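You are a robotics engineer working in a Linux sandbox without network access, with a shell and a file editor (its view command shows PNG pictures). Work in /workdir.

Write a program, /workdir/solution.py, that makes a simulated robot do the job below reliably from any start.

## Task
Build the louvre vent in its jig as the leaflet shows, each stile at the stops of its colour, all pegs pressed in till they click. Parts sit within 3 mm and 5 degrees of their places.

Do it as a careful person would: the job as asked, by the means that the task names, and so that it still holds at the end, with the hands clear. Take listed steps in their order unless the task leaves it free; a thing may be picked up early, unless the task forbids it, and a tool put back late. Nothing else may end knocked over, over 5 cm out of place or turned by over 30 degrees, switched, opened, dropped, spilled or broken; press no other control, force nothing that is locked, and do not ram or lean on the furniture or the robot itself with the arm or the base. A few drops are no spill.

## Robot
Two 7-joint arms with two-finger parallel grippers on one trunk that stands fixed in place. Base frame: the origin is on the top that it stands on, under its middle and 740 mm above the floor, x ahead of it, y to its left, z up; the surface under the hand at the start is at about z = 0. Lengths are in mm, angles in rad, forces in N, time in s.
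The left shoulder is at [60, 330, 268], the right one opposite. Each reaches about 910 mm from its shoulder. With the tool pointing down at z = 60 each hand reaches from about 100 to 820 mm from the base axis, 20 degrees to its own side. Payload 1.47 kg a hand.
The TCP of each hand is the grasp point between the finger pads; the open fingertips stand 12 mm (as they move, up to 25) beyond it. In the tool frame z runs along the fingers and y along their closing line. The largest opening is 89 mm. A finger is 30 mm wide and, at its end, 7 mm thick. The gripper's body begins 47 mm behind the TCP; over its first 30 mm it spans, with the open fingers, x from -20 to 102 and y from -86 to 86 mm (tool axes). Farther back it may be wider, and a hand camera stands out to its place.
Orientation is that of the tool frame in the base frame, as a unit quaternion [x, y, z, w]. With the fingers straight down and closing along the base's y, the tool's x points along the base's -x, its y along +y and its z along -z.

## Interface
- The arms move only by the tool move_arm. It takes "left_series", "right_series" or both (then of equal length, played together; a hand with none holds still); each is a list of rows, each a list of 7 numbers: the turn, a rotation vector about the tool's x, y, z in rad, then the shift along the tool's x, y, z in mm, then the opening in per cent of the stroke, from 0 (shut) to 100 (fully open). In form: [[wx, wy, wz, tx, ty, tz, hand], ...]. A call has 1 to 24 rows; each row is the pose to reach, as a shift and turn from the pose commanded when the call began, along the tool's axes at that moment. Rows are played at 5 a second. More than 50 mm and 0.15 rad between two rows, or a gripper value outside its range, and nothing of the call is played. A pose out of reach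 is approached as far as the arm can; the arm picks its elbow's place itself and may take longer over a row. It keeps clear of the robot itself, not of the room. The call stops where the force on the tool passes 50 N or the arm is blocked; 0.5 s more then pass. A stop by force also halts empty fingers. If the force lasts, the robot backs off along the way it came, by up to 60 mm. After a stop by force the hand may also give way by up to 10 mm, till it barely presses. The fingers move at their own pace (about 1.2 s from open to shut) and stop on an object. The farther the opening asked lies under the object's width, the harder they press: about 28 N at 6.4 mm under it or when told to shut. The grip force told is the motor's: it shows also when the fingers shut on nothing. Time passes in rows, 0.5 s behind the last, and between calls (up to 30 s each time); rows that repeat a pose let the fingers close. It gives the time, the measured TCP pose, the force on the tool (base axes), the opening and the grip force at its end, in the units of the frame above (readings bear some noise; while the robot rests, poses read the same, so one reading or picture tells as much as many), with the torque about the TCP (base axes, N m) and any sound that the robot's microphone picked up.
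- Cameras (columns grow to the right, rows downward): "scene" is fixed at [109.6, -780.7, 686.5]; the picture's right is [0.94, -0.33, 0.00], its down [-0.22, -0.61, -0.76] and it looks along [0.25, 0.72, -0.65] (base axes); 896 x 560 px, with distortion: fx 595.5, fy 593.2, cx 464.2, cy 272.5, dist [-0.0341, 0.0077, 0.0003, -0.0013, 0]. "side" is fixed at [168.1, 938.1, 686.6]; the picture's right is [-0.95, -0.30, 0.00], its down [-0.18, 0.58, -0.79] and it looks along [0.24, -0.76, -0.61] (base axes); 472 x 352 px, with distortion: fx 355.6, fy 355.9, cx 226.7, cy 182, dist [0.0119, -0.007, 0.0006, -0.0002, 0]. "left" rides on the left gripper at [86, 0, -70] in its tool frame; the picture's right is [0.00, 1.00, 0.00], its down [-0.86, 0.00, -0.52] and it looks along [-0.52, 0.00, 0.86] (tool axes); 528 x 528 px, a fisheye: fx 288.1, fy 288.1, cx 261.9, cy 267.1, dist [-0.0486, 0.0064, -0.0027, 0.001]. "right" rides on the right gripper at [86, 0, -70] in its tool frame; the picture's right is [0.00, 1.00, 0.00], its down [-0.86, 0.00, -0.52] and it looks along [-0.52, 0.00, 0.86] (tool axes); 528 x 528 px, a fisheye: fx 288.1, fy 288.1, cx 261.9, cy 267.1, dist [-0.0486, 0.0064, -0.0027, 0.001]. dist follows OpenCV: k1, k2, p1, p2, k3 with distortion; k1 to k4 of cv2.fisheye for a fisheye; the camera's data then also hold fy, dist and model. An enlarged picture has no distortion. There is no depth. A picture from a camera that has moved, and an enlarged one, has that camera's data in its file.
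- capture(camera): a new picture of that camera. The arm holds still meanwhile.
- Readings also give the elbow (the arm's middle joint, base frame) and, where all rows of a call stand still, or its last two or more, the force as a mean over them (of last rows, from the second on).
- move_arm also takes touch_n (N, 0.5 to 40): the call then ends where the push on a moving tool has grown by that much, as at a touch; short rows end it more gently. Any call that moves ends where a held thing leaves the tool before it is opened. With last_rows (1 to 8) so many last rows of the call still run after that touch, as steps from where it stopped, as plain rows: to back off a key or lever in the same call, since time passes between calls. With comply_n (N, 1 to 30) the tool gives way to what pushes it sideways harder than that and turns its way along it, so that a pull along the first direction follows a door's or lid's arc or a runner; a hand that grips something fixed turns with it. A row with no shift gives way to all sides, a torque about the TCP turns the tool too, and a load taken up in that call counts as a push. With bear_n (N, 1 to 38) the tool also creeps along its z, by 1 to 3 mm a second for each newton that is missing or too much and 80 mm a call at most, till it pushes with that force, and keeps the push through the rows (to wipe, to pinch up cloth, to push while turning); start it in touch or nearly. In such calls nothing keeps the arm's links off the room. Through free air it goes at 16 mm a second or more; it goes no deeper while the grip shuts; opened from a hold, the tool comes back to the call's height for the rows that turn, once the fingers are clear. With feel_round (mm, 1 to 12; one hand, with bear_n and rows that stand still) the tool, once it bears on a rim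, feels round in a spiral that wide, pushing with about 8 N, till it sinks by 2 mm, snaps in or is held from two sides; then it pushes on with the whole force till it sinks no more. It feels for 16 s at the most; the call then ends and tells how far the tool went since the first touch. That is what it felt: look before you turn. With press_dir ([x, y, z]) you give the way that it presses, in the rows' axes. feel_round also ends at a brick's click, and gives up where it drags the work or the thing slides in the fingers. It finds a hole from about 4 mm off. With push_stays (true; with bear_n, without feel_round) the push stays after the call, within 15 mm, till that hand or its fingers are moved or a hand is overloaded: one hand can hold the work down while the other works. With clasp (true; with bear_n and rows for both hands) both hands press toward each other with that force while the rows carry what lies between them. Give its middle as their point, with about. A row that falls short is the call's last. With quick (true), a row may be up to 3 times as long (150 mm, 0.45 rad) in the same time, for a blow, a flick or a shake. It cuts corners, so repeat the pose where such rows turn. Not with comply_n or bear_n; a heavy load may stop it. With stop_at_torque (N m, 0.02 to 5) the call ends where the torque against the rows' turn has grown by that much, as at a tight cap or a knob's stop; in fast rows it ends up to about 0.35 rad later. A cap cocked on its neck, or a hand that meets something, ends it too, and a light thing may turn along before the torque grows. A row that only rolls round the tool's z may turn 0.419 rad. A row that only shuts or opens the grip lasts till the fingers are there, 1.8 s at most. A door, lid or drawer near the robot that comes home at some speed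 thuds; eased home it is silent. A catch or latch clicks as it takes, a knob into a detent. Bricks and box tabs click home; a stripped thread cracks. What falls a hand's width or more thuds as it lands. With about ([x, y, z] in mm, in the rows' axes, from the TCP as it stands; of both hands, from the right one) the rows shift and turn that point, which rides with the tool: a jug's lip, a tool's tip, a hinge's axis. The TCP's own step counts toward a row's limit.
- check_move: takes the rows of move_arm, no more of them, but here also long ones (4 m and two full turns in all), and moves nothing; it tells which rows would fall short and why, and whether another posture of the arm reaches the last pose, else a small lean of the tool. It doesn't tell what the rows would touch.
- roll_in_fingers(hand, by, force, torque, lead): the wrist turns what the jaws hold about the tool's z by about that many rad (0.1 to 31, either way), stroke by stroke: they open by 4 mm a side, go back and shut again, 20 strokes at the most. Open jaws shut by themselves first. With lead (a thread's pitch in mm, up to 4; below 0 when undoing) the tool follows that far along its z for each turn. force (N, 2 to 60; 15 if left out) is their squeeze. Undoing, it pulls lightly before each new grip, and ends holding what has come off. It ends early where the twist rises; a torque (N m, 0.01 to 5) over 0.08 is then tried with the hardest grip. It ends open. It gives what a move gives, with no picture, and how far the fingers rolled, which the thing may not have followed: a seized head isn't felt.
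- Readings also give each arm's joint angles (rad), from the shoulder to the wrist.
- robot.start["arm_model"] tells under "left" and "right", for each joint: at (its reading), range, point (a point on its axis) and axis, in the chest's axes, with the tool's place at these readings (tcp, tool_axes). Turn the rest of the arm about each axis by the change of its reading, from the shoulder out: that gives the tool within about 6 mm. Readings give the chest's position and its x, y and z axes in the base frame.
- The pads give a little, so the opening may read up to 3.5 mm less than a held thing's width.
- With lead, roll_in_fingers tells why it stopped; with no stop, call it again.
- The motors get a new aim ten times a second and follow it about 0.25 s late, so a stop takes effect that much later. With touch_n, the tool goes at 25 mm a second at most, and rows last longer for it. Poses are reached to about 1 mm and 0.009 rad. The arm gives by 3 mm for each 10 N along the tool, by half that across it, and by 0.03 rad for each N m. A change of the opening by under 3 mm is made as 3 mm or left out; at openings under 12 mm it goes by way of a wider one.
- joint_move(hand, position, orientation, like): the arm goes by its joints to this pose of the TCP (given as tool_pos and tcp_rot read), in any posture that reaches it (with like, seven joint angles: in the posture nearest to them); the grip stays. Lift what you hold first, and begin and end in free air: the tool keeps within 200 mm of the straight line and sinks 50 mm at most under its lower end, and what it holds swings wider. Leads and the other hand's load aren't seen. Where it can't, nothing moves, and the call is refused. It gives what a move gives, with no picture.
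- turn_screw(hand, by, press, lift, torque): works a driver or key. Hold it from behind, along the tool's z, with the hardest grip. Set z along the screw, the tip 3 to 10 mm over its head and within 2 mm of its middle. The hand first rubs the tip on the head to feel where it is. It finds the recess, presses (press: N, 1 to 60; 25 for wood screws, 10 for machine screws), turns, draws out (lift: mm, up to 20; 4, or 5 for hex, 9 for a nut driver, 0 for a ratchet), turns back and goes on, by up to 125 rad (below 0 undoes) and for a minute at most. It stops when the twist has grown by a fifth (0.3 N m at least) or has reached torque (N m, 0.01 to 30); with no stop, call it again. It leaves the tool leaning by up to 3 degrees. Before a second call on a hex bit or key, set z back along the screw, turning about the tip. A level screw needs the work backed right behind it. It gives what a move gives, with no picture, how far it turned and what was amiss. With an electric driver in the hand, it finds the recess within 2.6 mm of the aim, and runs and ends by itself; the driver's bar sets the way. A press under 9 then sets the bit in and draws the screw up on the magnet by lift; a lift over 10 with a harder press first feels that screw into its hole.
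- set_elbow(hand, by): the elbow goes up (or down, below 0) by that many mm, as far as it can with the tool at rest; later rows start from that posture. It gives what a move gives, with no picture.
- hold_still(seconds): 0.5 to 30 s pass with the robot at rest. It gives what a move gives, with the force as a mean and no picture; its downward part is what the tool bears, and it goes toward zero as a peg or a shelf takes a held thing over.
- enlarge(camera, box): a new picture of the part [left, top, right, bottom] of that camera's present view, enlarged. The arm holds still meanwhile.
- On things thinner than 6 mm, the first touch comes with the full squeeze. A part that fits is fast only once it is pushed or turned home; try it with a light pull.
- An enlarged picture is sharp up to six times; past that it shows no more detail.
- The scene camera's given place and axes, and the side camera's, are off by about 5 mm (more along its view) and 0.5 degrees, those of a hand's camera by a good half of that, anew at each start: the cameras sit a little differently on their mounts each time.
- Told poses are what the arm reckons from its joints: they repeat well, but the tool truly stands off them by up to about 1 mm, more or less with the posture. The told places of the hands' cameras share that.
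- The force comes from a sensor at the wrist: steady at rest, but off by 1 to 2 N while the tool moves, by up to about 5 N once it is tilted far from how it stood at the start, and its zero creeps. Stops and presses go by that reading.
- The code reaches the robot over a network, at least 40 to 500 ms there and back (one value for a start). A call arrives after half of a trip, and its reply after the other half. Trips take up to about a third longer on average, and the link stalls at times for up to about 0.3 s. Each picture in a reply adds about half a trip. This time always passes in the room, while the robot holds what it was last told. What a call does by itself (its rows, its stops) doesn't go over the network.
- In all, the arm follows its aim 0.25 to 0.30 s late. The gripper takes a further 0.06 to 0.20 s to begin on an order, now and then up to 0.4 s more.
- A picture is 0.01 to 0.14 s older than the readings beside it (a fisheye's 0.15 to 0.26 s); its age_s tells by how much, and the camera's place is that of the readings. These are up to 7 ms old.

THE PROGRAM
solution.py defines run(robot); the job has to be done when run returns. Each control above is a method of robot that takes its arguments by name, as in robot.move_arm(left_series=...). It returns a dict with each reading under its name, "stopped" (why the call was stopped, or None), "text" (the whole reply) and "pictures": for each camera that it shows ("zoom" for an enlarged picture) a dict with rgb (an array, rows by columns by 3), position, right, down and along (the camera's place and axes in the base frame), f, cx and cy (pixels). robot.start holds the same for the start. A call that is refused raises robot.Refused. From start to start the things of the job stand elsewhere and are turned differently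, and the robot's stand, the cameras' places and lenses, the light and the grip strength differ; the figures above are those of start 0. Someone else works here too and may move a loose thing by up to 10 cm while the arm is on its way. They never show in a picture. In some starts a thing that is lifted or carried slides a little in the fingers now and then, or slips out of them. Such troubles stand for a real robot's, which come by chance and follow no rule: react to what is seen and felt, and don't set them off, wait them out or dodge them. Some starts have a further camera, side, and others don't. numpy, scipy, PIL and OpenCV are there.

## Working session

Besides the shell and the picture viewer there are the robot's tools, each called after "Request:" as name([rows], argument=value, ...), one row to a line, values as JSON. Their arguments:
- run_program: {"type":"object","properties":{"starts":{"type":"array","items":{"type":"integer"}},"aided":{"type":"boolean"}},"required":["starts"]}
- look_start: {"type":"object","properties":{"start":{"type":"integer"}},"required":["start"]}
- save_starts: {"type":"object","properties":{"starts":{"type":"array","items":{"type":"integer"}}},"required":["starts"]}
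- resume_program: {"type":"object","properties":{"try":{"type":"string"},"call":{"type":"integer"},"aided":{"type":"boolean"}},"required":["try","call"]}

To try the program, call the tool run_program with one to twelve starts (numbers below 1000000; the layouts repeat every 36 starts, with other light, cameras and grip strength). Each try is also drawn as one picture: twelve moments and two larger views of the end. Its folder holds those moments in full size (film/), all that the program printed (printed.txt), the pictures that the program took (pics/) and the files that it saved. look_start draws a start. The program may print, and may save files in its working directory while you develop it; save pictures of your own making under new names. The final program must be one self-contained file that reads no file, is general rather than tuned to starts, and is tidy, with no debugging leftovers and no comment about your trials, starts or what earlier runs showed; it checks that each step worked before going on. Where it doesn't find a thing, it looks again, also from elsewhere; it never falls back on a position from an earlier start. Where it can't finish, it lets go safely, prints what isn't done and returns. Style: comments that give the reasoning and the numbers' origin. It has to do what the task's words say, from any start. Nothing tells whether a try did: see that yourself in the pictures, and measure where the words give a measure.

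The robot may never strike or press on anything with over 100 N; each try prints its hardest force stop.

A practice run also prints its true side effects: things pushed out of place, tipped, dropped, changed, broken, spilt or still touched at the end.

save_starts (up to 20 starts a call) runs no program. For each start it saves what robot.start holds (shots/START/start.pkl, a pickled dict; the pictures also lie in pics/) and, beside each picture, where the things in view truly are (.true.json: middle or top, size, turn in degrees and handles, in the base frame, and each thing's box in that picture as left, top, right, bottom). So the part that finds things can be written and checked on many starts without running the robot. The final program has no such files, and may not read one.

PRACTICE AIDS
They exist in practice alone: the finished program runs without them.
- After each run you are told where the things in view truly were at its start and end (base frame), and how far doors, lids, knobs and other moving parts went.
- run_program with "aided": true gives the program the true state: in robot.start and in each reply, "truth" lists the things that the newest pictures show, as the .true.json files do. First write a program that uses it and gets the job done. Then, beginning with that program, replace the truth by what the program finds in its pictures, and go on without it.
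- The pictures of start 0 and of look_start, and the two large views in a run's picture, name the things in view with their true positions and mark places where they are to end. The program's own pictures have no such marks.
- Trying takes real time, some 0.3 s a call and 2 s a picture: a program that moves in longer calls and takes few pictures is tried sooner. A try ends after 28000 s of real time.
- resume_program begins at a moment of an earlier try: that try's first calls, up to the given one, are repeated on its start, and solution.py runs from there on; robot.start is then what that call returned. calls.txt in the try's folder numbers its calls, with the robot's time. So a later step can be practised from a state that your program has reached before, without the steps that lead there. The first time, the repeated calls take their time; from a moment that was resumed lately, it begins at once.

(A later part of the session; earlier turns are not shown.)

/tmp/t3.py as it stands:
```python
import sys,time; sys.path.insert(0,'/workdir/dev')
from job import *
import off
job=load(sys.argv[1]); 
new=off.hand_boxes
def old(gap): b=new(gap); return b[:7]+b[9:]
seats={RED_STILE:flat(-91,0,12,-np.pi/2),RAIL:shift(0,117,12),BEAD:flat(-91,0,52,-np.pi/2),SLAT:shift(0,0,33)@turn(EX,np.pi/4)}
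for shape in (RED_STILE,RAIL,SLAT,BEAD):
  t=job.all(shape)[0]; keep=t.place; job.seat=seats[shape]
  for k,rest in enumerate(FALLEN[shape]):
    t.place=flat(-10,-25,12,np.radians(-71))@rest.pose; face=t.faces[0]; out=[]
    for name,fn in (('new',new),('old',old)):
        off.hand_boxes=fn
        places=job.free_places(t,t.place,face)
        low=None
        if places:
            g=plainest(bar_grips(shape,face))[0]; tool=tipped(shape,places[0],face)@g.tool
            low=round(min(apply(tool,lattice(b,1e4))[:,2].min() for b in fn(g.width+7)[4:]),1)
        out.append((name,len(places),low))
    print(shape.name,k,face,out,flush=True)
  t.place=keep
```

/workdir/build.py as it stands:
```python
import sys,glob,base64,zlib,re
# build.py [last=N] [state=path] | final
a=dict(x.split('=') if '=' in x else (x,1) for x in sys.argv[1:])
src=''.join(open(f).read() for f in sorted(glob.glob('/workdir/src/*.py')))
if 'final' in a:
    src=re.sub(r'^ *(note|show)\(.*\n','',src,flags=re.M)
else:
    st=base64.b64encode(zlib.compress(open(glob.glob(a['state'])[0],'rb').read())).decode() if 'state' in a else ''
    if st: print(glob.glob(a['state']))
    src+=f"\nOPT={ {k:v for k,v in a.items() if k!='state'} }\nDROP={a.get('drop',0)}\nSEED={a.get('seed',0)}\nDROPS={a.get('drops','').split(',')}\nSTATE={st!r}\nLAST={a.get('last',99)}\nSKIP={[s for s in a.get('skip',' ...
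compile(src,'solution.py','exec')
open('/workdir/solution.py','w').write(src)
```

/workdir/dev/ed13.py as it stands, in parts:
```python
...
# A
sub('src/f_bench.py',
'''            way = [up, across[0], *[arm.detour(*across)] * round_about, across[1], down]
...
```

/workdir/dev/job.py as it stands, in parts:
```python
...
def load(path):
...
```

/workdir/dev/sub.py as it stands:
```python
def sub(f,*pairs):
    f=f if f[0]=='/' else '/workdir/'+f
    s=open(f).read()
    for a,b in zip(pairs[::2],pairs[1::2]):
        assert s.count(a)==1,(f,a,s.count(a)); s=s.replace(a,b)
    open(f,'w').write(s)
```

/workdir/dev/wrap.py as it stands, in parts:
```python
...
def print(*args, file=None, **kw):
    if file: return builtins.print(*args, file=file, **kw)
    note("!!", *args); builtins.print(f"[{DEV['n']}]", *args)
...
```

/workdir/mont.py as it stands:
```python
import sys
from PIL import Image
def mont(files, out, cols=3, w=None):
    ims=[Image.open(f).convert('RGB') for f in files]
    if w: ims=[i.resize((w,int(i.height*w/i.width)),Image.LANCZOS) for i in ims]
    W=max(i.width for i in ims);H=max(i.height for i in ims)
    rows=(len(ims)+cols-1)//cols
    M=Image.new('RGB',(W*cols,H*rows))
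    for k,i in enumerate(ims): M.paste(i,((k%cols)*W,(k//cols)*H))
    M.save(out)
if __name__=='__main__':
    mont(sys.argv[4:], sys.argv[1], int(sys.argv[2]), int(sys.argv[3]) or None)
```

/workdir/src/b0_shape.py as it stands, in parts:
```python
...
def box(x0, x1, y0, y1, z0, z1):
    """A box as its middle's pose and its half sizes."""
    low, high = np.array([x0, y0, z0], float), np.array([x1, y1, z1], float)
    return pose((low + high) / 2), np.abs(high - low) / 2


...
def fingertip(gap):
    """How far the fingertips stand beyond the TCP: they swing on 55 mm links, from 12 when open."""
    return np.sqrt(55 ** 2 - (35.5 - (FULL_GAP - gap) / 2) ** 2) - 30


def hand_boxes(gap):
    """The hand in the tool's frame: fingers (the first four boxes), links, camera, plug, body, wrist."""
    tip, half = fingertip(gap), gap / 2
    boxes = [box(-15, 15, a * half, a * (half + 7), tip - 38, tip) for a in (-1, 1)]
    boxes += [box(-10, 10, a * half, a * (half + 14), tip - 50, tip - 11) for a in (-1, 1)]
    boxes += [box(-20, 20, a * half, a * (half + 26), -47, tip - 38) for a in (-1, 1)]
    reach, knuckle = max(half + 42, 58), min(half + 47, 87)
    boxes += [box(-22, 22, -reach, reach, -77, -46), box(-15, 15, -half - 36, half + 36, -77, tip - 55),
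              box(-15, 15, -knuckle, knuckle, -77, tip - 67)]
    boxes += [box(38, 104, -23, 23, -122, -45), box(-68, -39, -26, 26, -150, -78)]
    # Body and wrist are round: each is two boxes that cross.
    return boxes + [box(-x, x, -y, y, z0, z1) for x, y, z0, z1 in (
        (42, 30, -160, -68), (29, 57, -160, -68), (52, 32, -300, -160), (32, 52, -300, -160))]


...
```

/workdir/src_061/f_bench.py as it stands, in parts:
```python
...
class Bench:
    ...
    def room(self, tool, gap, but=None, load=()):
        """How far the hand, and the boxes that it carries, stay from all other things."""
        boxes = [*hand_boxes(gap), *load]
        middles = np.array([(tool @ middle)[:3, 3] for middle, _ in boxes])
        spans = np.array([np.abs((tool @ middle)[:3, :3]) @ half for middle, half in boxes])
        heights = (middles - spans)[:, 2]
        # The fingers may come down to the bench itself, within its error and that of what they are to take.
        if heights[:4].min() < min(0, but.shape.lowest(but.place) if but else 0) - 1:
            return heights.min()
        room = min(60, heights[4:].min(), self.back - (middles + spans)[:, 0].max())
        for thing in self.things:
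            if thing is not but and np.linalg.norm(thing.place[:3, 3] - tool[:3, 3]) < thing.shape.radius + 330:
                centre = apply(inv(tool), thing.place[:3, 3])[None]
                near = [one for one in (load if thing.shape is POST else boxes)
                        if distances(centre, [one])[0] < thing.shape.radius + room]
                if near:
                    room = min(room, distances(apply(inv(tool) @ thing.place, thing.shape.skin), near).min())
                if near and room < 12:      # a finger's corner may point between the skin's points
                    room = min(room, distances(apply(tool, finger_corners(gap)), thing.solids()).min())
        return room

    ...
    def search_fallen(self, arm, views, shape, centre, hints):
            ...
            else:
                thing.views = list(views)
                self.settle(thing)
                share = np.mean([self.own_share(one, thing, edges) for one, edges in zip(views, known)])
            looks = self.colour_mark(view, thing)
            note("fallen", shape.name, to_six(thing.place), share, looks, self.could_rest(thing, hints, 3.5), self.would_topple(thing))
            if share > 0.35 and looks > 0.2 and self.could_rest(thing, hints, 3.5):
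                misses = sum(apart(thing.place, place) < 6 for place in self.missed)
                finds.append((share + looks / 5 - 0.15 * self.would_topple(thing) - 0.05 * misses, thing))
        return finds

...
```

```bash
cd /workdir && cat src/c_vision.py; cat dev/off.py; ls runs/061_start170 | head; cat runs/061_start170/printed.txt | head -40
```

```text
# ---------------------------------------------------------------------------------------------
# Measuring: a shape's edges are drawn into a picture and pulled onto the edges seen there
# ---------------------------------------------------------------------------------------------

class View:
    """A picture from a hand camera, with the camera's pose put right by its calibration."""

    def __init__(self, picture, world, mount, blockers, tint):
        self.rgb = np.asarray(picture["rgb"], np.float32)
        # Edges are sought in a log-like scale, so that they count alike in light and in shade.
        self.log = np.log(self.rgb + 25)
        axes = np.array([picture["right"], picture["down"], picture["along"]], float).T
        left, _, right = np.linalg.svd(axes)
        self.told = pose(picture["position"], left @ right)
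        self.frame = world @ self.told @ mount
        self.focal = np.array([picture["f"], picture.get("fy") or picture["f"]], float)
        self.centre = np.array([picture["cx"], picture["cy"]], float)
        self.fisheye = picture["dist"] if picture.get("model") == "fisheye" else None
        self.blockers, self.tint = list(blockers), tint

    @property
    def eye(self):
        return self.frame[:3, 3]

    def bend(self, angle):
        return angle * np.polyval([*self.fisheye[::-1], 1], angle ** 2)

    def project(self, local):
        """Pixels of points given in the camera's own frame."""
        if self.fisheye is None:
            plane = local[..., :2] / np.maximum(local[..., 2:], 1e-3)
        else:
            off = np.maximum(np.hypot(local[..., 0], local[..., 1]), 1e-9)
            angle = np.minimum(np.arctan2(off, local[..., 2]), 1.5)
            plane = local[..., :2] * (self.bend(angle) / off)[..., None]
        return plane * self.focal + self.centre

    def pixels(self, points):
        return self.project(apply(inv(self.frame), points))

    def inside(self, pixels, margin=3):
        height, width = self.rgb.shape[:2]
        within = ((pixels >= margin) & (pixels < (width - margin, height - margin))).all(-1)
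        if self.fisheye is not None:
            within &= np.linalg.norm((pixels - self.centre) / self.focal, axis=-1) < FISHEYE_RIM
        return within

    def sees(self, points):
        """Which points lie in the picture and are not behind the robot's own hand."""
        return self.inside(self.pixels(points)) & ~hidden(points, self.eye, self.blockers)

    def brightness(self, points):
        return self.sample(self.rgb, self.pixels(points)).mean(-1)

    def sample(self, image, pixels):
        grid = pixels.reshape(len(pixels), -1, 2).astype(np.float32)
        values = cv2.remap(image, grid, None, cv2.INTER_LINEAR, borderMode=cv2.BORDER_REPLICATE)
        return values.reshape(*pixels.shape[:-1], -1)


def hidden(points, eye, boxes):
    """Which points have one of the boxes (pose, half sizes) between them and the eye."""
    behind = np.zeros(points.shape[:-1], bool)
    for box, half in boxes:
        start, end = apply(inv(box), points), apply(inv(box), eye)
        way = end - start
        way[np.abs(way) < 1e-9] = 1e-9
        low, high = (-half - start) / way, (half - start) / way
        enter, leave = np.minimum(low, high).max(-1), np.maximum(low, high).min(-1)
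        behind |= (enter < leave) & (leave > 0) & (enter < 1)
    return behind


def edge_candidates(view, pixels, tangents, reach):
    """For each pixel, the three strongest edges across its tangent: offsets and strengths."""
    normals = tangents[:, ::-1] * (1, -1)
    across = np.arange(-np.ceil(reach) - 3, np.ceil(reach) + 3.1, 0.5)
    grid = (pixels[:, None, None] + across[None, :, None, None] * normals[:, None, None]
            + np.arange(-2, 2.1)[None, None, :, None] * tangents[:, None, None])
    profile = view.sample(view.log, grid).mean(2)
    slope = np.linalg.norm(ndimage.gaussian_filter1d(profile, 1.6, axis=1, order=1), axis=2) * 2
    before, here, after = slope[:, 4:-6], slope[:, 5:-5], slope[:, 6:-4]
    peaks = np.where((here >= before) & (here > after), here, 0)
    offsets = across[5:-5] + 0.25 * (before - after) / np.minimum(before - 2 * here + after, -1e-9)
    best = np.argsort(-peaks, axis=1)[:, :3]
    peaks = np.take_along_axis(peaks, best, 1)
    offsets = np.where(peaks > 0, np.take_along_axis(offsets, best, 1), 0)
    # Wood grain and noise stay under 0.02 a pixel; true edges mostly reach 0.06 and more.
    return normals, offsets, peaks ** 2 / (peaks ** 2 + 0.04 ** 2)


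def drawn_edges(view, shape, place, others):
    """The shape's edge points that the view shows: the points, their pixels and tangents."""
    points, tangents = shape.edges(apply(inv(place), view.eye))
    world = apply(place, points)
    pixels = view.pixels(world)
    along = view.pixels(apply(place, points + 0.1 * tangents)) - pixels
    scale = view.focal[0] / np.linalg.norm(world - view.eye, axis=1)
    keep = (view.sees(world) & ~hidden(world, view.eye, others)
            & (np.linalg.norm(along, axis=1) > 0.03 * scale))
    return points[keep], pixels[keep], unit(along[keep]), scale[keep], np.abs(tangents[keep] @ shape.axis) > 0.9


def edge_marks(view, pixels, tangents, width):
    """How well an edge shows within about width pixels of each pixel, 0 to 1."""
    if not len(pixels):
        return np.zeros(0)
    _, offsets, strengths = edge_candidates(view, pixels, tangents, 2.5 * width.max())
    return (strengths * np.exp(-0.5 * (offsets / width[:, None]) ** 2)).max(1)


def share_of(marks, lengthwise):
    """A bar that has slid along itself still has its long edges, so its cross edges count as much."""
    groups = [group for group in (marks[lengthwise], marks[~lengthwise]) if len(group) > 5]
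    return np.mean([group.mean() for group in groups]) if groups else 0.0


def overshoot(view, shape, place, others):
    """1 where a face that should be plain is cut by a step: the thing ends short of its drawing."""
    pairs = apply(place, shape.plain)
    shown = (view.sees(pairs) & ~hidden(pairs, view.eye, [*others, *shape.solids(place, -0.25)])).all(1)
    if not shown.any():
        return 0.0
    ends = view.sample(view.log, view.pixels(pairs[shown])).mean(-1)
    return np.clip((np.abs(ends[:, 0] - ends[:, 1]).max() - 0.2) / 0.2, 0, 1)


def fit(views, shape, guess, spread, reach=3.0, others=()):
    """Pose of a shape, and the share of its visible edges that were found (0 to 1).

    spread is how far the pose may be off the guess (three turns and three shifts in the shape's
    axes), reach how far from the drawn edges to look (mm). The pull narrows round by round, so
    that a strong edge nearby draws the shape in at first, but does not bias the result.
    """
    spread = np.maximum(np.asarray(spread, float), 1e-6)
    steps = np.array([1e-4] * 3 + [1e-2] * 3)
    six = np.zeros(6)
    for narrow in (1.0, 0.5, 0.2, 0.0):
        found, lengthwise = [], []
        for view in views:
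            points, pixels, tangents, scale, along = drawn_edges(view, shape, guess @ from_six(six), others)
            if len(points):
                lengthwise.append(along)
                width = np.maximum(0.6 * reach * narrow * scale, 0.9)
                normals, offsets, strengths = edge_candidates(view, pixels, tangents, 2.5 * width.max())
                levels = (pixels * normals).sum(1)[:, None] + offsets
                found.append((view, points, normals, levels, strengths, width[:, None]))
        if sum(len(entry[1]) for entry in found) < 12:
            return guess, 0.0
        for _ in range(5):
            matrix, vector, marks = np.diag(spread ** -2.0), -six / spread ** 2, []
            places = [guess @ from_six(six + step) for step in (0 * six, *np.diag(steps))]
            for view, points, normals, levels, strengths, width in found:
                back = inv(view.frame)
                drawn = np.array([(view.project(apply(back @ place, points)) * normals).sum(1)
                                  for place in places])
                slopes = (drawn[1:] - drawn[0]).T / steps
                misses = levels - drawn[0][:, None]
                pulls = strengths * np.exp(-0.5 * (misses / width) ** 2)
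                miss = np.take_along_axis(misses, pulls.argmax(1)[:, None], 1)[:, 0]
                weight = pulls.max(1) / width[:, 0] ** 2
                matrix += slopes.T @ (slopes * weight[:, None])
                vector += slopes.T @ (miss * weight)
                marks.append(pulls.max(1))
            six = six + np.linalg.solve(matrix, vector)
    place, share = guess @ from_six(six), share_of(np.concatenate(marks), np.concatenate(lengthwise))
    return place, share * (1 - 0.4 * np.mean([overshoot(view, shape, place, others) for view in views]))


def best_fit(views, shape, guesses, spread, reach, others=(), enough=0.8):
    """The best fit from several guesses. The earlier ones are likelier, so a later one has to be
    clearly better, and is not even tried once a fit is good enough."""
    best = None
    for guess in guesses:
        result = fit(views, shape, guess, spread, reach, others)
        if best is None or result[1] > best[1] + 0.03:
            best = result
        if best[1] > enough:
            break
    return best
# offline helpers: load the sources, views with a run's calibration
import sys; sys.path.insert(0,'/workdir/dev')
from lib import *
import pickle
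def note(*a): print(*a)
def show(*a): pass
for _f in sorted(glob.glob('/workdir/src/*.py')): exec(compile(open(_f).read(),_f,'exec'))
CAM=pose((86,0,-70),np.array([[0,1,0],[-0.8558,0,-0.5173],[-0.5173,0,0.8558]]).T)
def state(run,k='*'): return pickle.load(open(sorted(glob.glob(f'/workdir/runs/{run}/state{k}*.pkl') or glob.glob(f'/workdir/runs/{run}*/state{k}*.pkl'))[-1],'rb'))
def picfile(run,n):
    d=sorted(glob.glob(f'/workdir/runs/{run}*'))[0]
    if not os.path.exists(d+'/log.txt'): return glob.glob(f'{d}/pics/{n:03d}_*.png')[0]
    ns=[int(l.split()[0]) for l in open(d+'/log.txt') if l.split()[1] in ('capture','enlarge')]
    fs=sorted(glob.glob(d+'/pics/*.png'),key=lambda f:int(os.path.basename(f).split('_')[0]))
    return fs[len(fs)-len(ns):][ns.index(n)]
def getview(run,n,arm,gap=88.8):
    f=picfile(run,n)
    v=View(loadpic(f),inv(arm['origin']),arm['mount'],[],arm['tint'])
    v.tool=inv(arm['origin'])@v.told@inv(CAM); v.blockers=[(v.tool@m,h+1) for m,h in hand_boxes(gap)[:7]]
    return v
def overlay(view,items,s=2,others=()):
    im=cv2.resize(view.rgb.astype(np.uint8),None,fx=s,fy=s,interpolation=cv2.INTER_CUBIC)
    for shape,place in items:
        _,px,*_=drawn_edges(view,shape,place,others)
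        for u in px: cv2.circle(im,tuple(np.round(((u+0.5)*s-0.5)*16).astype(int)),14,(0,255,0),-1,cv2.LINE_AA,4)
    return im
import re
SH={s.name:s for s in list(globals().values()) if isinstance(s,Shape)}
def p6(t):
    v=np.array([float(x) for x in re.findall(r'-?\d+\.?\d*(?:e-?\d+)?',t)][:6]); v[:3]=np.radians(v[:3]); return from_six(v)
def f6(m): a=to_six(m); return f"<{np.degrees(a[:3]).round(1)} {a[3:].round(1)}>"
def events(run):
    d=sorted(glob.glob(f'/workdir/runs/{run}*'))[0]; st=state(run); arms={a['side']:a for a in st['arms']}
    for l in open(d+'/notes.txt'):
        m=re.match(r'\[(\d+)\] (\w+) (.*)',l)
        if not m: continue
        n,kind,rest=int(m[1]),m[2],m[3]
        if kind=='take': grip=p6(rest); wd=[float(x) for x in re.findall(r'\d+\.?\d*',rest[rest.index('>'):].replace('float64',''))]
        if kind=='confirm':
            m=re.match(r'(.*) (left|right) ',rest); shape,side=SH[m[1]],m[2]
        if kind in('confirm','held'): yield n,kind,shape,arms[side],grip,wd,rest
calls.txt
film
film.png
pics
printed.txt
solution.py
corner peg: the corner peg slipped out of the fingers
corner peg: the corner peg is not in its hole
corner peg: the corner peg is not where it was seen
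corner peg: the corner peg is not where it was seen
corner peg: the corner peg is not where it was seen
corner peg: the corner peg is not where it was seen
corner peg: the corner peg is not where it was seen
corner peg: the corner peg is not where it was seen
corner peg: the corner peg is not where it was seen
corner peg: the corner peg is not where it was seen
corner peg: the corner peg slipped out of the fingers
Not done: 'corner peg' and all steps after it, because half an hour of trying has not helped.
```

```bash
cd /workdir && python3 - <<'E'
import sys; sys.path.insert(0,'dev')
from sub import sub
sub('src/b0_shape.py',
'''    """The hand in the tool's frame: fingers (the first four boxes), links, camera, plug, body, wrist."""
    tip, half = fingertip(gap), gap / 2
    boxes = [box(-15, 15, a * half, a * (half + 7), tip - 38, tip) for a in (-1, 1)]
    boxes += [box(-10, 10, a * half, a * (half + 14), tip - 50, tip - 11) for a in (-1, 1)]
    boxes += [box(-20, 20, a * half, a * (half + 26), -47, tip - 38) for a in (-1, 1)]
    reach, knuckle = max(half + 42, 58), min(half + 47, 87)
    boxes += [box(-22, 22, -reach, reach, -77, -46), box(-15, 15, -half - 36, half + 36, -77, tip - 55),
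              box(-15, 15, -knuckle, knuckle, -77, tip - 67)]
''',
'''    """The hand in the tool's frame: fingers (four boxes), links (three), knuckles (two), camera, plug, body, wrist."""
    tip, half = fingertip(gap), gap / 2
    boxes = [box(-15, 15, a * half, a * (half + 7), tip - 38, tip) for a in (-1, 1)]
    boxes += [box(-10, 10, a * half, a * (half + 14), tip - 50, tip - 11) for a in (-1, 1)]
    boxes += [box(-20, 20, a * half, a * (half + 26), -47, tip - 38) for a in (-1, 1)]
    reach, knuckle = max(half + 42, 58), min(half + 47, 87)
    boxes += [box(-22, 22, -reach, reach, -77, -46), box(-15, 15, -half - 36, half + 36, -77, tip - 55),
              box(-15, 15, -knuckle, knuckle, -77, tip - 67)]
''')
sub('src/f_bench.py',
'''        room = min(60, heights[4:].min(), self.back - (middles + spans)[:, 0].max())
''',
'''        # The knuckles are round, so their boxes' corners do not meet the flat bench.
        room = min(60, *heights[4:7], *heights[9:], self.back - (middles + spans)[:, 0].max())
''',
'0.05 * misses','0.12 * misses')
E
python3 /tmp/t3.py 'runs/053_start96/state04_*'
```

```text
red stile 0 [0. 0. 1.] [('new', 24, np.float64(56.6)), ('old', 24, np.float64(56.6))]
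red stile 1 [0. 1. 0.] [('new', 8, np.float64(1.8)), ('old', 8, np.float64(5.5))]
red stile 2 [-0. -1. -0.] [('new', 8, np.float64(1.8)), ('old', 8, np.float64(5.5))]
red stile 3 [-0. -0. -1.] [('new', 22, np.float64(25.6)), ('old', 22, np.float64(25.6))]
rail 0 [0. 0. 1.] [('new', 24, np.float64(65.5)), ('old', 24, np.float64(65.5))]
rail 1 [0. 1. 0.] [('new', 16, np.float64(-2.4)), ('old', 16, np.float64(2.4))]
rail 2 [-0. -0. -1.] [('new', 22, np.float64(27.7)), ('old', 22, np.float64(27.7))]
slat 0 [0. 1. 0.] [('new', 24, np.float64(40.6)), ('old', 24, np.float64(40.6))]
slat 1 [0. 0. 1.] [('new', 23, np.float64(23.8)), ('old', 23, np.float64(23.8))]
cover bead 0 [0. 0. 1.] [('new', 24, np.float64(40.4)), ('old', 24, np.float64(40.4))]
```

```bash
cd /workdir && python3 - <<'E'
import pickle
p=pickle.load(open('/tmp/p170.pkl','rb'))
ks=sorted(p)
print(len(ks))
for k in ks:
    if 640<k<1000: print(k,p[k])
E
ls /tmp/*.py | head -40
```

```text
691
641 runs/061_start170/pics/697_zoom.png
643 runs/061_start170/pics/699_zoom.png
652 runs/061_start170/pics/708_zoom.png
661 runs/061_start170/pics/717_zoom.png
668 runs/061_start170/pics/724_zoom.png
670 runs/061_start170/pics/727_zoom.png
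677 runs/061_start170/pics/734_zoom.png
687 runs/061_start170/pics/744_zoom.png
693 runs/061_start170/pics/750_zoom.png
695 runs/061_start170/pics/752_zoom.png
701 runs/061_start170/pics/758_zoom.png
710 runs/061_start170/pics/768_zoom.png
716 runs/061_start170/pics/774_zoom.png
718 runs/061_start170/pics/776_zoom.png
723 runs/061_start170/pics/781_zoom.png
756 runs/061_start170/pics/815_zoom.png
760 runs/061_start170/pics/819_right.png
761 runs/061_start170/pics/820_zoom.png
762 runs/061_start170/pics/821_zoom.png
763 runs/061_start170/pics/822_zoom.png
764 runs/061_start170/pics/823_zoom.png
765 runs/061_start170/pics/824_zoom.png
766 runs/061_start170/pics/825_zoom.png
767 runs/061_start170/pics/826_zoom.png
768 runs/061_start170/pics/827_zoom.png
774 runs/061_start170/pics/833_right.png
775 runs/061_start170/pics/834_zoom.png
776 runs/061_start170/pics/835_zoom.png
777 runs/061_start170/pics/836_zoom.png
778 runs/061_start170/pics/837_zoom.png
779 runs/061_start170/pics/838_zoom.png
780 runs/061_start170/pics/839_zoom.png
781 runs/061_start170/pics/840_zoom.png
782 runs/061_start170/pics/841_zoom.png
786 runs/061_start170/pics/846_right.png
787 runs/061_start170/pics/847_zoom.png
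788 runs/061_start170/pics/848_zoom.png
789 runs/061_start170/pics/849_zoom.png
790 runs/061_start170/pics/850_zoom.png
791 runs/061_start170/pics/851_zoom.png
792 runs/061_start170/pics/852_zoom.png
793 runs/061_start170/pics/853_zoom.png
794 runs/061_start170/pics/854_zoom.png
799 runs/061_start170/pics/859_right.png
800 runs/061_start170/pics/860_zoom.png
801 runs/061_start170/pics/861_zoom.png
802 runs/061_start170/pics/862_zoom.png
803 runs/061_start170/pics/863_zoom.png
804 runs/061_start170/pics/864_zoom.png
805 runs/061_start170/pics/865_zoom.png
806 runs/061_start170/pics/866_zoom.png
807 runs/061_start170/pics/867_zoom.png
811 runs/061_start170/pics/871_right.png
812 runs/061_start170/pics/872_zoom.png
813 runs/061_start170/pics/873_zoom.png
814 runs/061_start170/pics/874_zoom.png
815 runs/061_start170/pics/875_zoom.png
816 runs/061_start170/pics/876_zoom.png
817 runs/061_start170/pics/877_zoom.png
818 runs/061_start170/pics/878_zoom.png
819 runs/061_start170/pics/879_zoom.png
824 runs/061_start170/pics/884_right.png
825 runs/061_start170/pics/885_zoom.png
826 runs/061_start170/pics/887_zoom.png
827 runs/061_start170/pics/888_zoom.png
828 runs/061_start170/pics/889_zoom.png
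829 runs/061_start170/pics/890_zoom.png
830 runs/061_start170/pics/891_zoom.png
831 runs/061_start170/pics/892_zoom.png
832 runs/061_start170/pics/893_zoom.png
837 runs/061_start170/pics/898_right.png
842 runs/061_start170/pics/903_right.png
849 runs/061_start170/pics/910_right.png
855 runs/061_start170/pics/916_right.png
860 runs/061_start170/pics/921_right.png
865 runs/061_start170/pics/926_right.png
871 runs/061_start170/pics/932_right.png
876 runs/061_start170/pics/937_right.png
881 runs/061_start170/pics/943_right.png
889 runs/061_start170/pics/951_right.png
894 runs/061_start170/pics/956_right.png
901 runs/061_start170/pics/963_right.png
907 runs/061_start170/pics/969_right.png
912 runs/061_start170/pics/974_right.png
913 runs/061_start170/pics/975_zoom.png
917 runs/061_start170/pics/979_right.png
929 runs/061_start170/pics/991_right.png
936 runs/061_start170/pics/999_zoom.png
940 runs/061_start170/pics/1003_zoom.png
944 runs/061_start170/pics/1007_right.png
945 runs/061_start170/pics/1008_zoom.png
946 runs/061_start170/pics/1009_zoom.png
947 runs/061_start170/pics/1010_zoom.png
948 runs/061_start170/pics/1011_zoom.png
949 runs/061_start170/pics/1012_zoom.png
950 runs/061_start170/pics/1013_zoom.png
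951 runs/061_start170/pics/1014_zoom.png
952 runs/061_start170/pics/1015_zoom.png
957 runs/061_start170/pics/1020_right.png
958 runs/061_start170/pics/1021_zoom.png
959 runs/061_start170/pics/1022_zoom.png
960 runs/061_start170/pics/1023_zoom.png
961 runs/061_start170/pics/1024_zoom.png
962 runs/061_start170/pics/1025_zoom.png
963 runs/061_start170/pics/1026_zoom.png
964 runs/061_start170/pics/1027_zoom.png
965 runs/061_start170/pics/1028_zoom.png
969 runs/061_start170/pics/1032_right.png
970 runs/061_start170/pics/1033_zoom.png
971 runs/061_start170/pics/1034_zoom.png
972 runs/061_start170/pics/1035_zoom.png
973 runs/061_start170/pics/1036_zoom.png
974 runs/061_start170/pics/1037_zoom.png
975 runs/061_start170/pics/1038_zoom.png
976 runs/061_start170/pics/1039_zoom.png
977 runs/061_start170/pics/1040_zoom.png
982 runs/061_start170/pics/1046_right.png
983 runs/061_start170/pics/1047_zoom.png
984 runs/061_start170/pics/1048_zoom.png
985 runs/061_start170/pics/1049_zoom.png
986 runs/061_start170/pics/1050_zoom.png
987 runs/061_start170/pics/1051_zoom.png
988 runs/061_start170/pics/1052_zoom.png
989 runs/061_start170/pics/1053_zoom.png
990 runs/061_start170/pics/1054_zoom.png
994 runs/061_start170/pics/1058_right.png
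995 runs/061_start170/pics/1059_zoom.png
996 runs/061_start170/pics/1060_zoom.png
997 runs/061_start170/pics/1061_zoom.png
998 runs/061_start170/pics/1062_zoom.png
999 runs/061_start170/pics/1063_zoom.png
/tmp/before.py
/tmp/e.py
/tmp/e1.py
/tmp/e2.py
/tmp/e3.py
/tmp/e4.py
/tmp/e5.py
/tmp/ed.py
/tmp/ed1.py
/tmp/ed2.py
/tmp/ed3.py
/tmp/p.py
/tmp/q.py
/tmp/t1.py
/tmp/t2.py
/tmp/t3.py
```

```bash
cd /workdir && P=runs/061_start170/pics; python3 mont.py /tmp/m.png 3 500 $P/744_zoom.png $P/768_zoom.png $P/781_zoom.png $P/815_zoom.png $P/819_right.png $P/833_right.png; sed -n '722,760p' runs/061_start170/calls.txt | cut -c1-200
```

```text
722 1131.8 s move_arm
723 1132.2 s enlarge
724 1133.8 s move_arm
725 1137.1 s move_arm
726 1138.3 s move_arm
727 1139.6 s move_arm
728 1141.2 s move_arm
729 1141.7 s check_move
730 1142.1 s check_move
731 1143.1 s check_move
732 1145.3 s move_arm
733 1147.3 s move_arm
734 1149.3 s move_arm
735 1152.3 s move_arm
736 1155.3 s move_arm
737 1156.6 s move_arm
738 1157.0 s check_move
739 1157.4 s check_move
740 1158.2 s check_move
741 1160.9 s move_arm
742 1162.6 s move_arm
743 1164.6 s move_arm
744 1167.7 s move_arm
745 1169.6 s move_arm
746 1170.2 s check_move
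747 1170.6 s check_move
748 1171.8 s check_move
749 1174.2 s move_arm
750 1176.2 s move_arm
751 1178.3 s move_arm
752 1179.4 s move_arm
753 1179.9 s check_move
754 1180.3 s check_move
755 1182.3 s move_arm
756 1182.7 s enlarge
757 1183.6 s check_move
758 1184.0 s check_move
759 1188.8 s move_arm
760 1189.2 s capture
```

View /tmp/m.png

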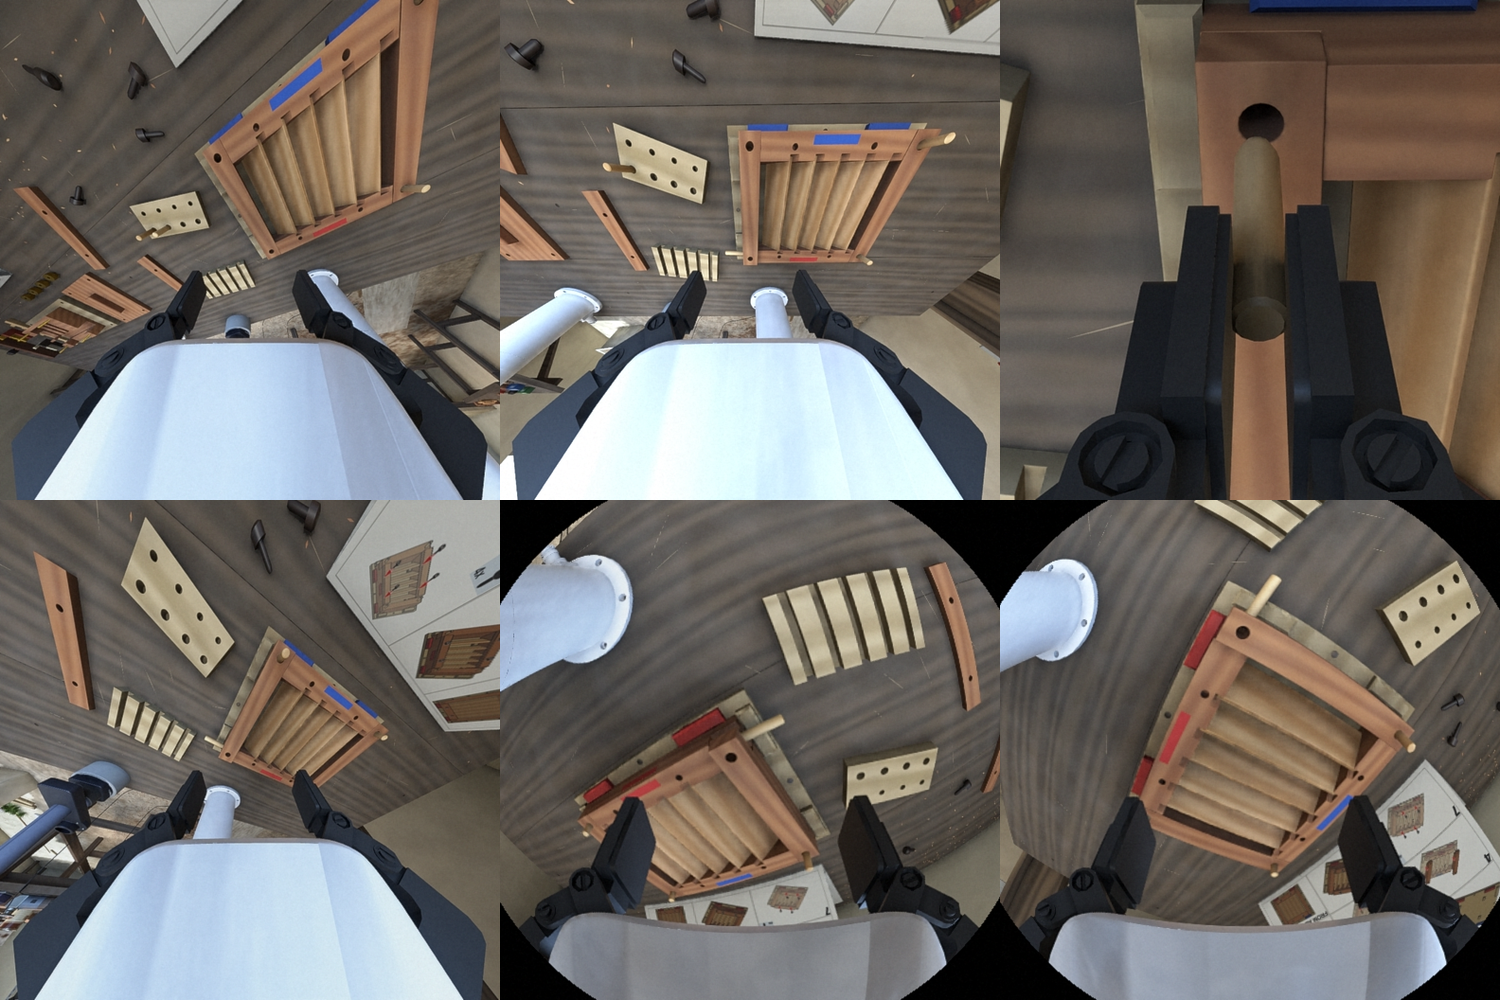

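```bash
cd /workdir && P=runs/061_start170/pics; ls $P | awk -F_ '$1>=744 && $1<=770' | tr '\n' ' '; python3 - <<'E'
from PIL import Image
P='/workdir/runs/061_start170/pics/'
a=Image.open(P+'768_zoom.png'); print(a.size)
w=a.size[0]/500
a.crop((int(190*w),int(200*w),int(310*w),int(320*w))).resize((500,500),Image.LANCZOS).save('/tmp/c1.png')
a=Image.open(P+'815_zoom.png')
a.crop((int(170*w),int(190*w),int(290*w),int(310*w))).resize((500,500),Image.LANCZOS).save('/tmp/c2.png')
E
python3 mont.py /tmp/m.png 3 450 $P/750_zoom.png $P/752_zoom.png $P/758_zoom.png /tmp/c1.png /tmp/c2.png; sed -n '686,712p' runs/061_start170/calls.txt | cut -c1-200 | tr '\n' ';'
```

```text
744_zoom.json 744_zoom.png 750_zoom.json 750_zoom.png 752_zoom.json 752_zoom.png 758_zoom.json 758_zoom.png 768_zoom.json 768_zoom.png (528, 528)
686 1073.9 s move_arm;687 1074.3 s enlarge;688 1075.5 s check_move;689 1076.2 s check_move;690 1076.7 s check_move;691 1079.5 s move_arm;692 1081.1 s move_arm;693 1081.5 s enlarge;694 1086.0 s move_arm;695 1086.4 s enlarge;696 1088.1 s move_arm;697 1089.8 s move_arm;698 1091.3 s check_move;699 1095.8 s move_arm;700 1097.6 s move_arm;701 1098.1 s enlarge;702 1099.6 s move_arm;703 1103.1 s move_arm;704 1104.2 s move_arm;705 1105.8 s move_arm;706 1107.4 s move_arm;707 1107.8 s check_move;708 1108.3 s check_move;709 1110.0 s move_arm;710 1110.4 s enlarge;711 1111.5 s check_move;712 1112.2 s check_move;
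```

View /tmp/m.png

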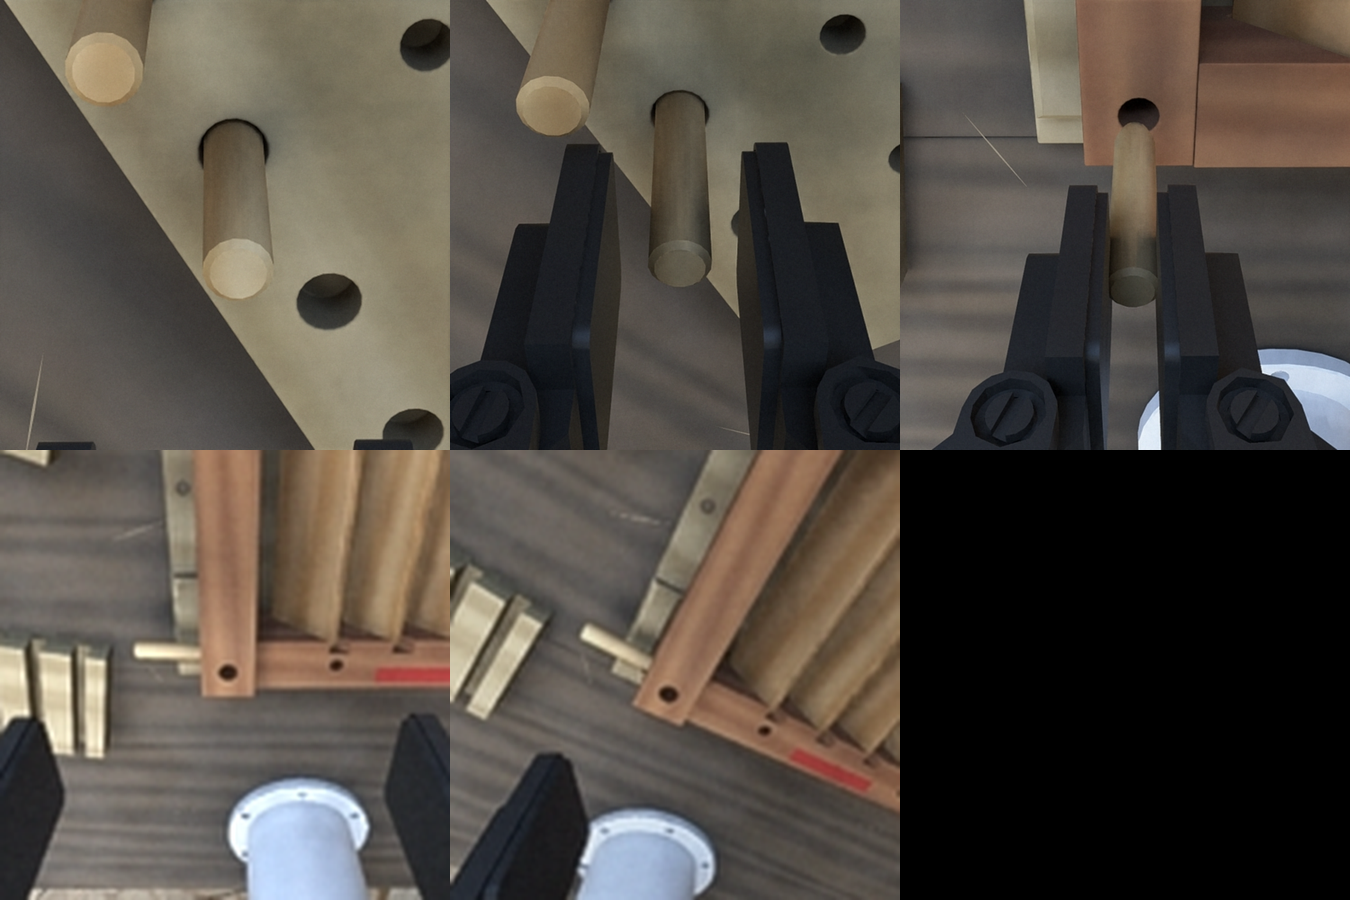

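```bash
cd /workdir && python3 build.py final && python3 dev/lint.py | head -3; cp solution.py final_062.py; rm -rf src_062; cp -r src src_062; diff final_061.py final_062.py; awk 'length>120' solution.py | wc -l
```

```text
2633 lines; longest 120 over 125: 0 over 120: 0
326 # The two halves are of one piece: no edge runs between them.
880 """The pose that part of the way (0 to 1) from start to end."""
434c434
<     """The hand in the tool's frame: fingers (the first four boxes), links, camera, plug, body, wrist."""
---
>     """The hand in the tool's frame: fingers (four boxes), links (three), knuckles (two), camera, plug, body, wrist."""
439c439
<     reach, knuckle = max(half + 42, 58), min(half + 52, 87)
---
>     reach, knuckle = max(half + 42, 58), min(half + 47, 87)
441c441
<               box(-15, 15, -knuckle, knuckle, -77, tip - 63)]
---
>               box(-15, 15, -knuckle, knuckle, -77, tip - 67)]
1136c1136,1137
<         room = min(60, heights[4:].min(), self.back - (middles + spans)[:, 0].max())
---
>         # The knuckles are round, so their boxes' corners do not meet the flat bench.
>         room = min(60, *heights[4:7], *heights[9:], self.back - (middles + spans)[:, 0].max())
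1541c1542
<                 finds.append((share + looks / 5 - 0.15 * self.would_topple(thing) - 0.05 * misses, thing))
---
>                 finds.append((share + looks / 5 - 0.15 * self.would_topple(thing) - 0.12 * misses, thing))
0
```

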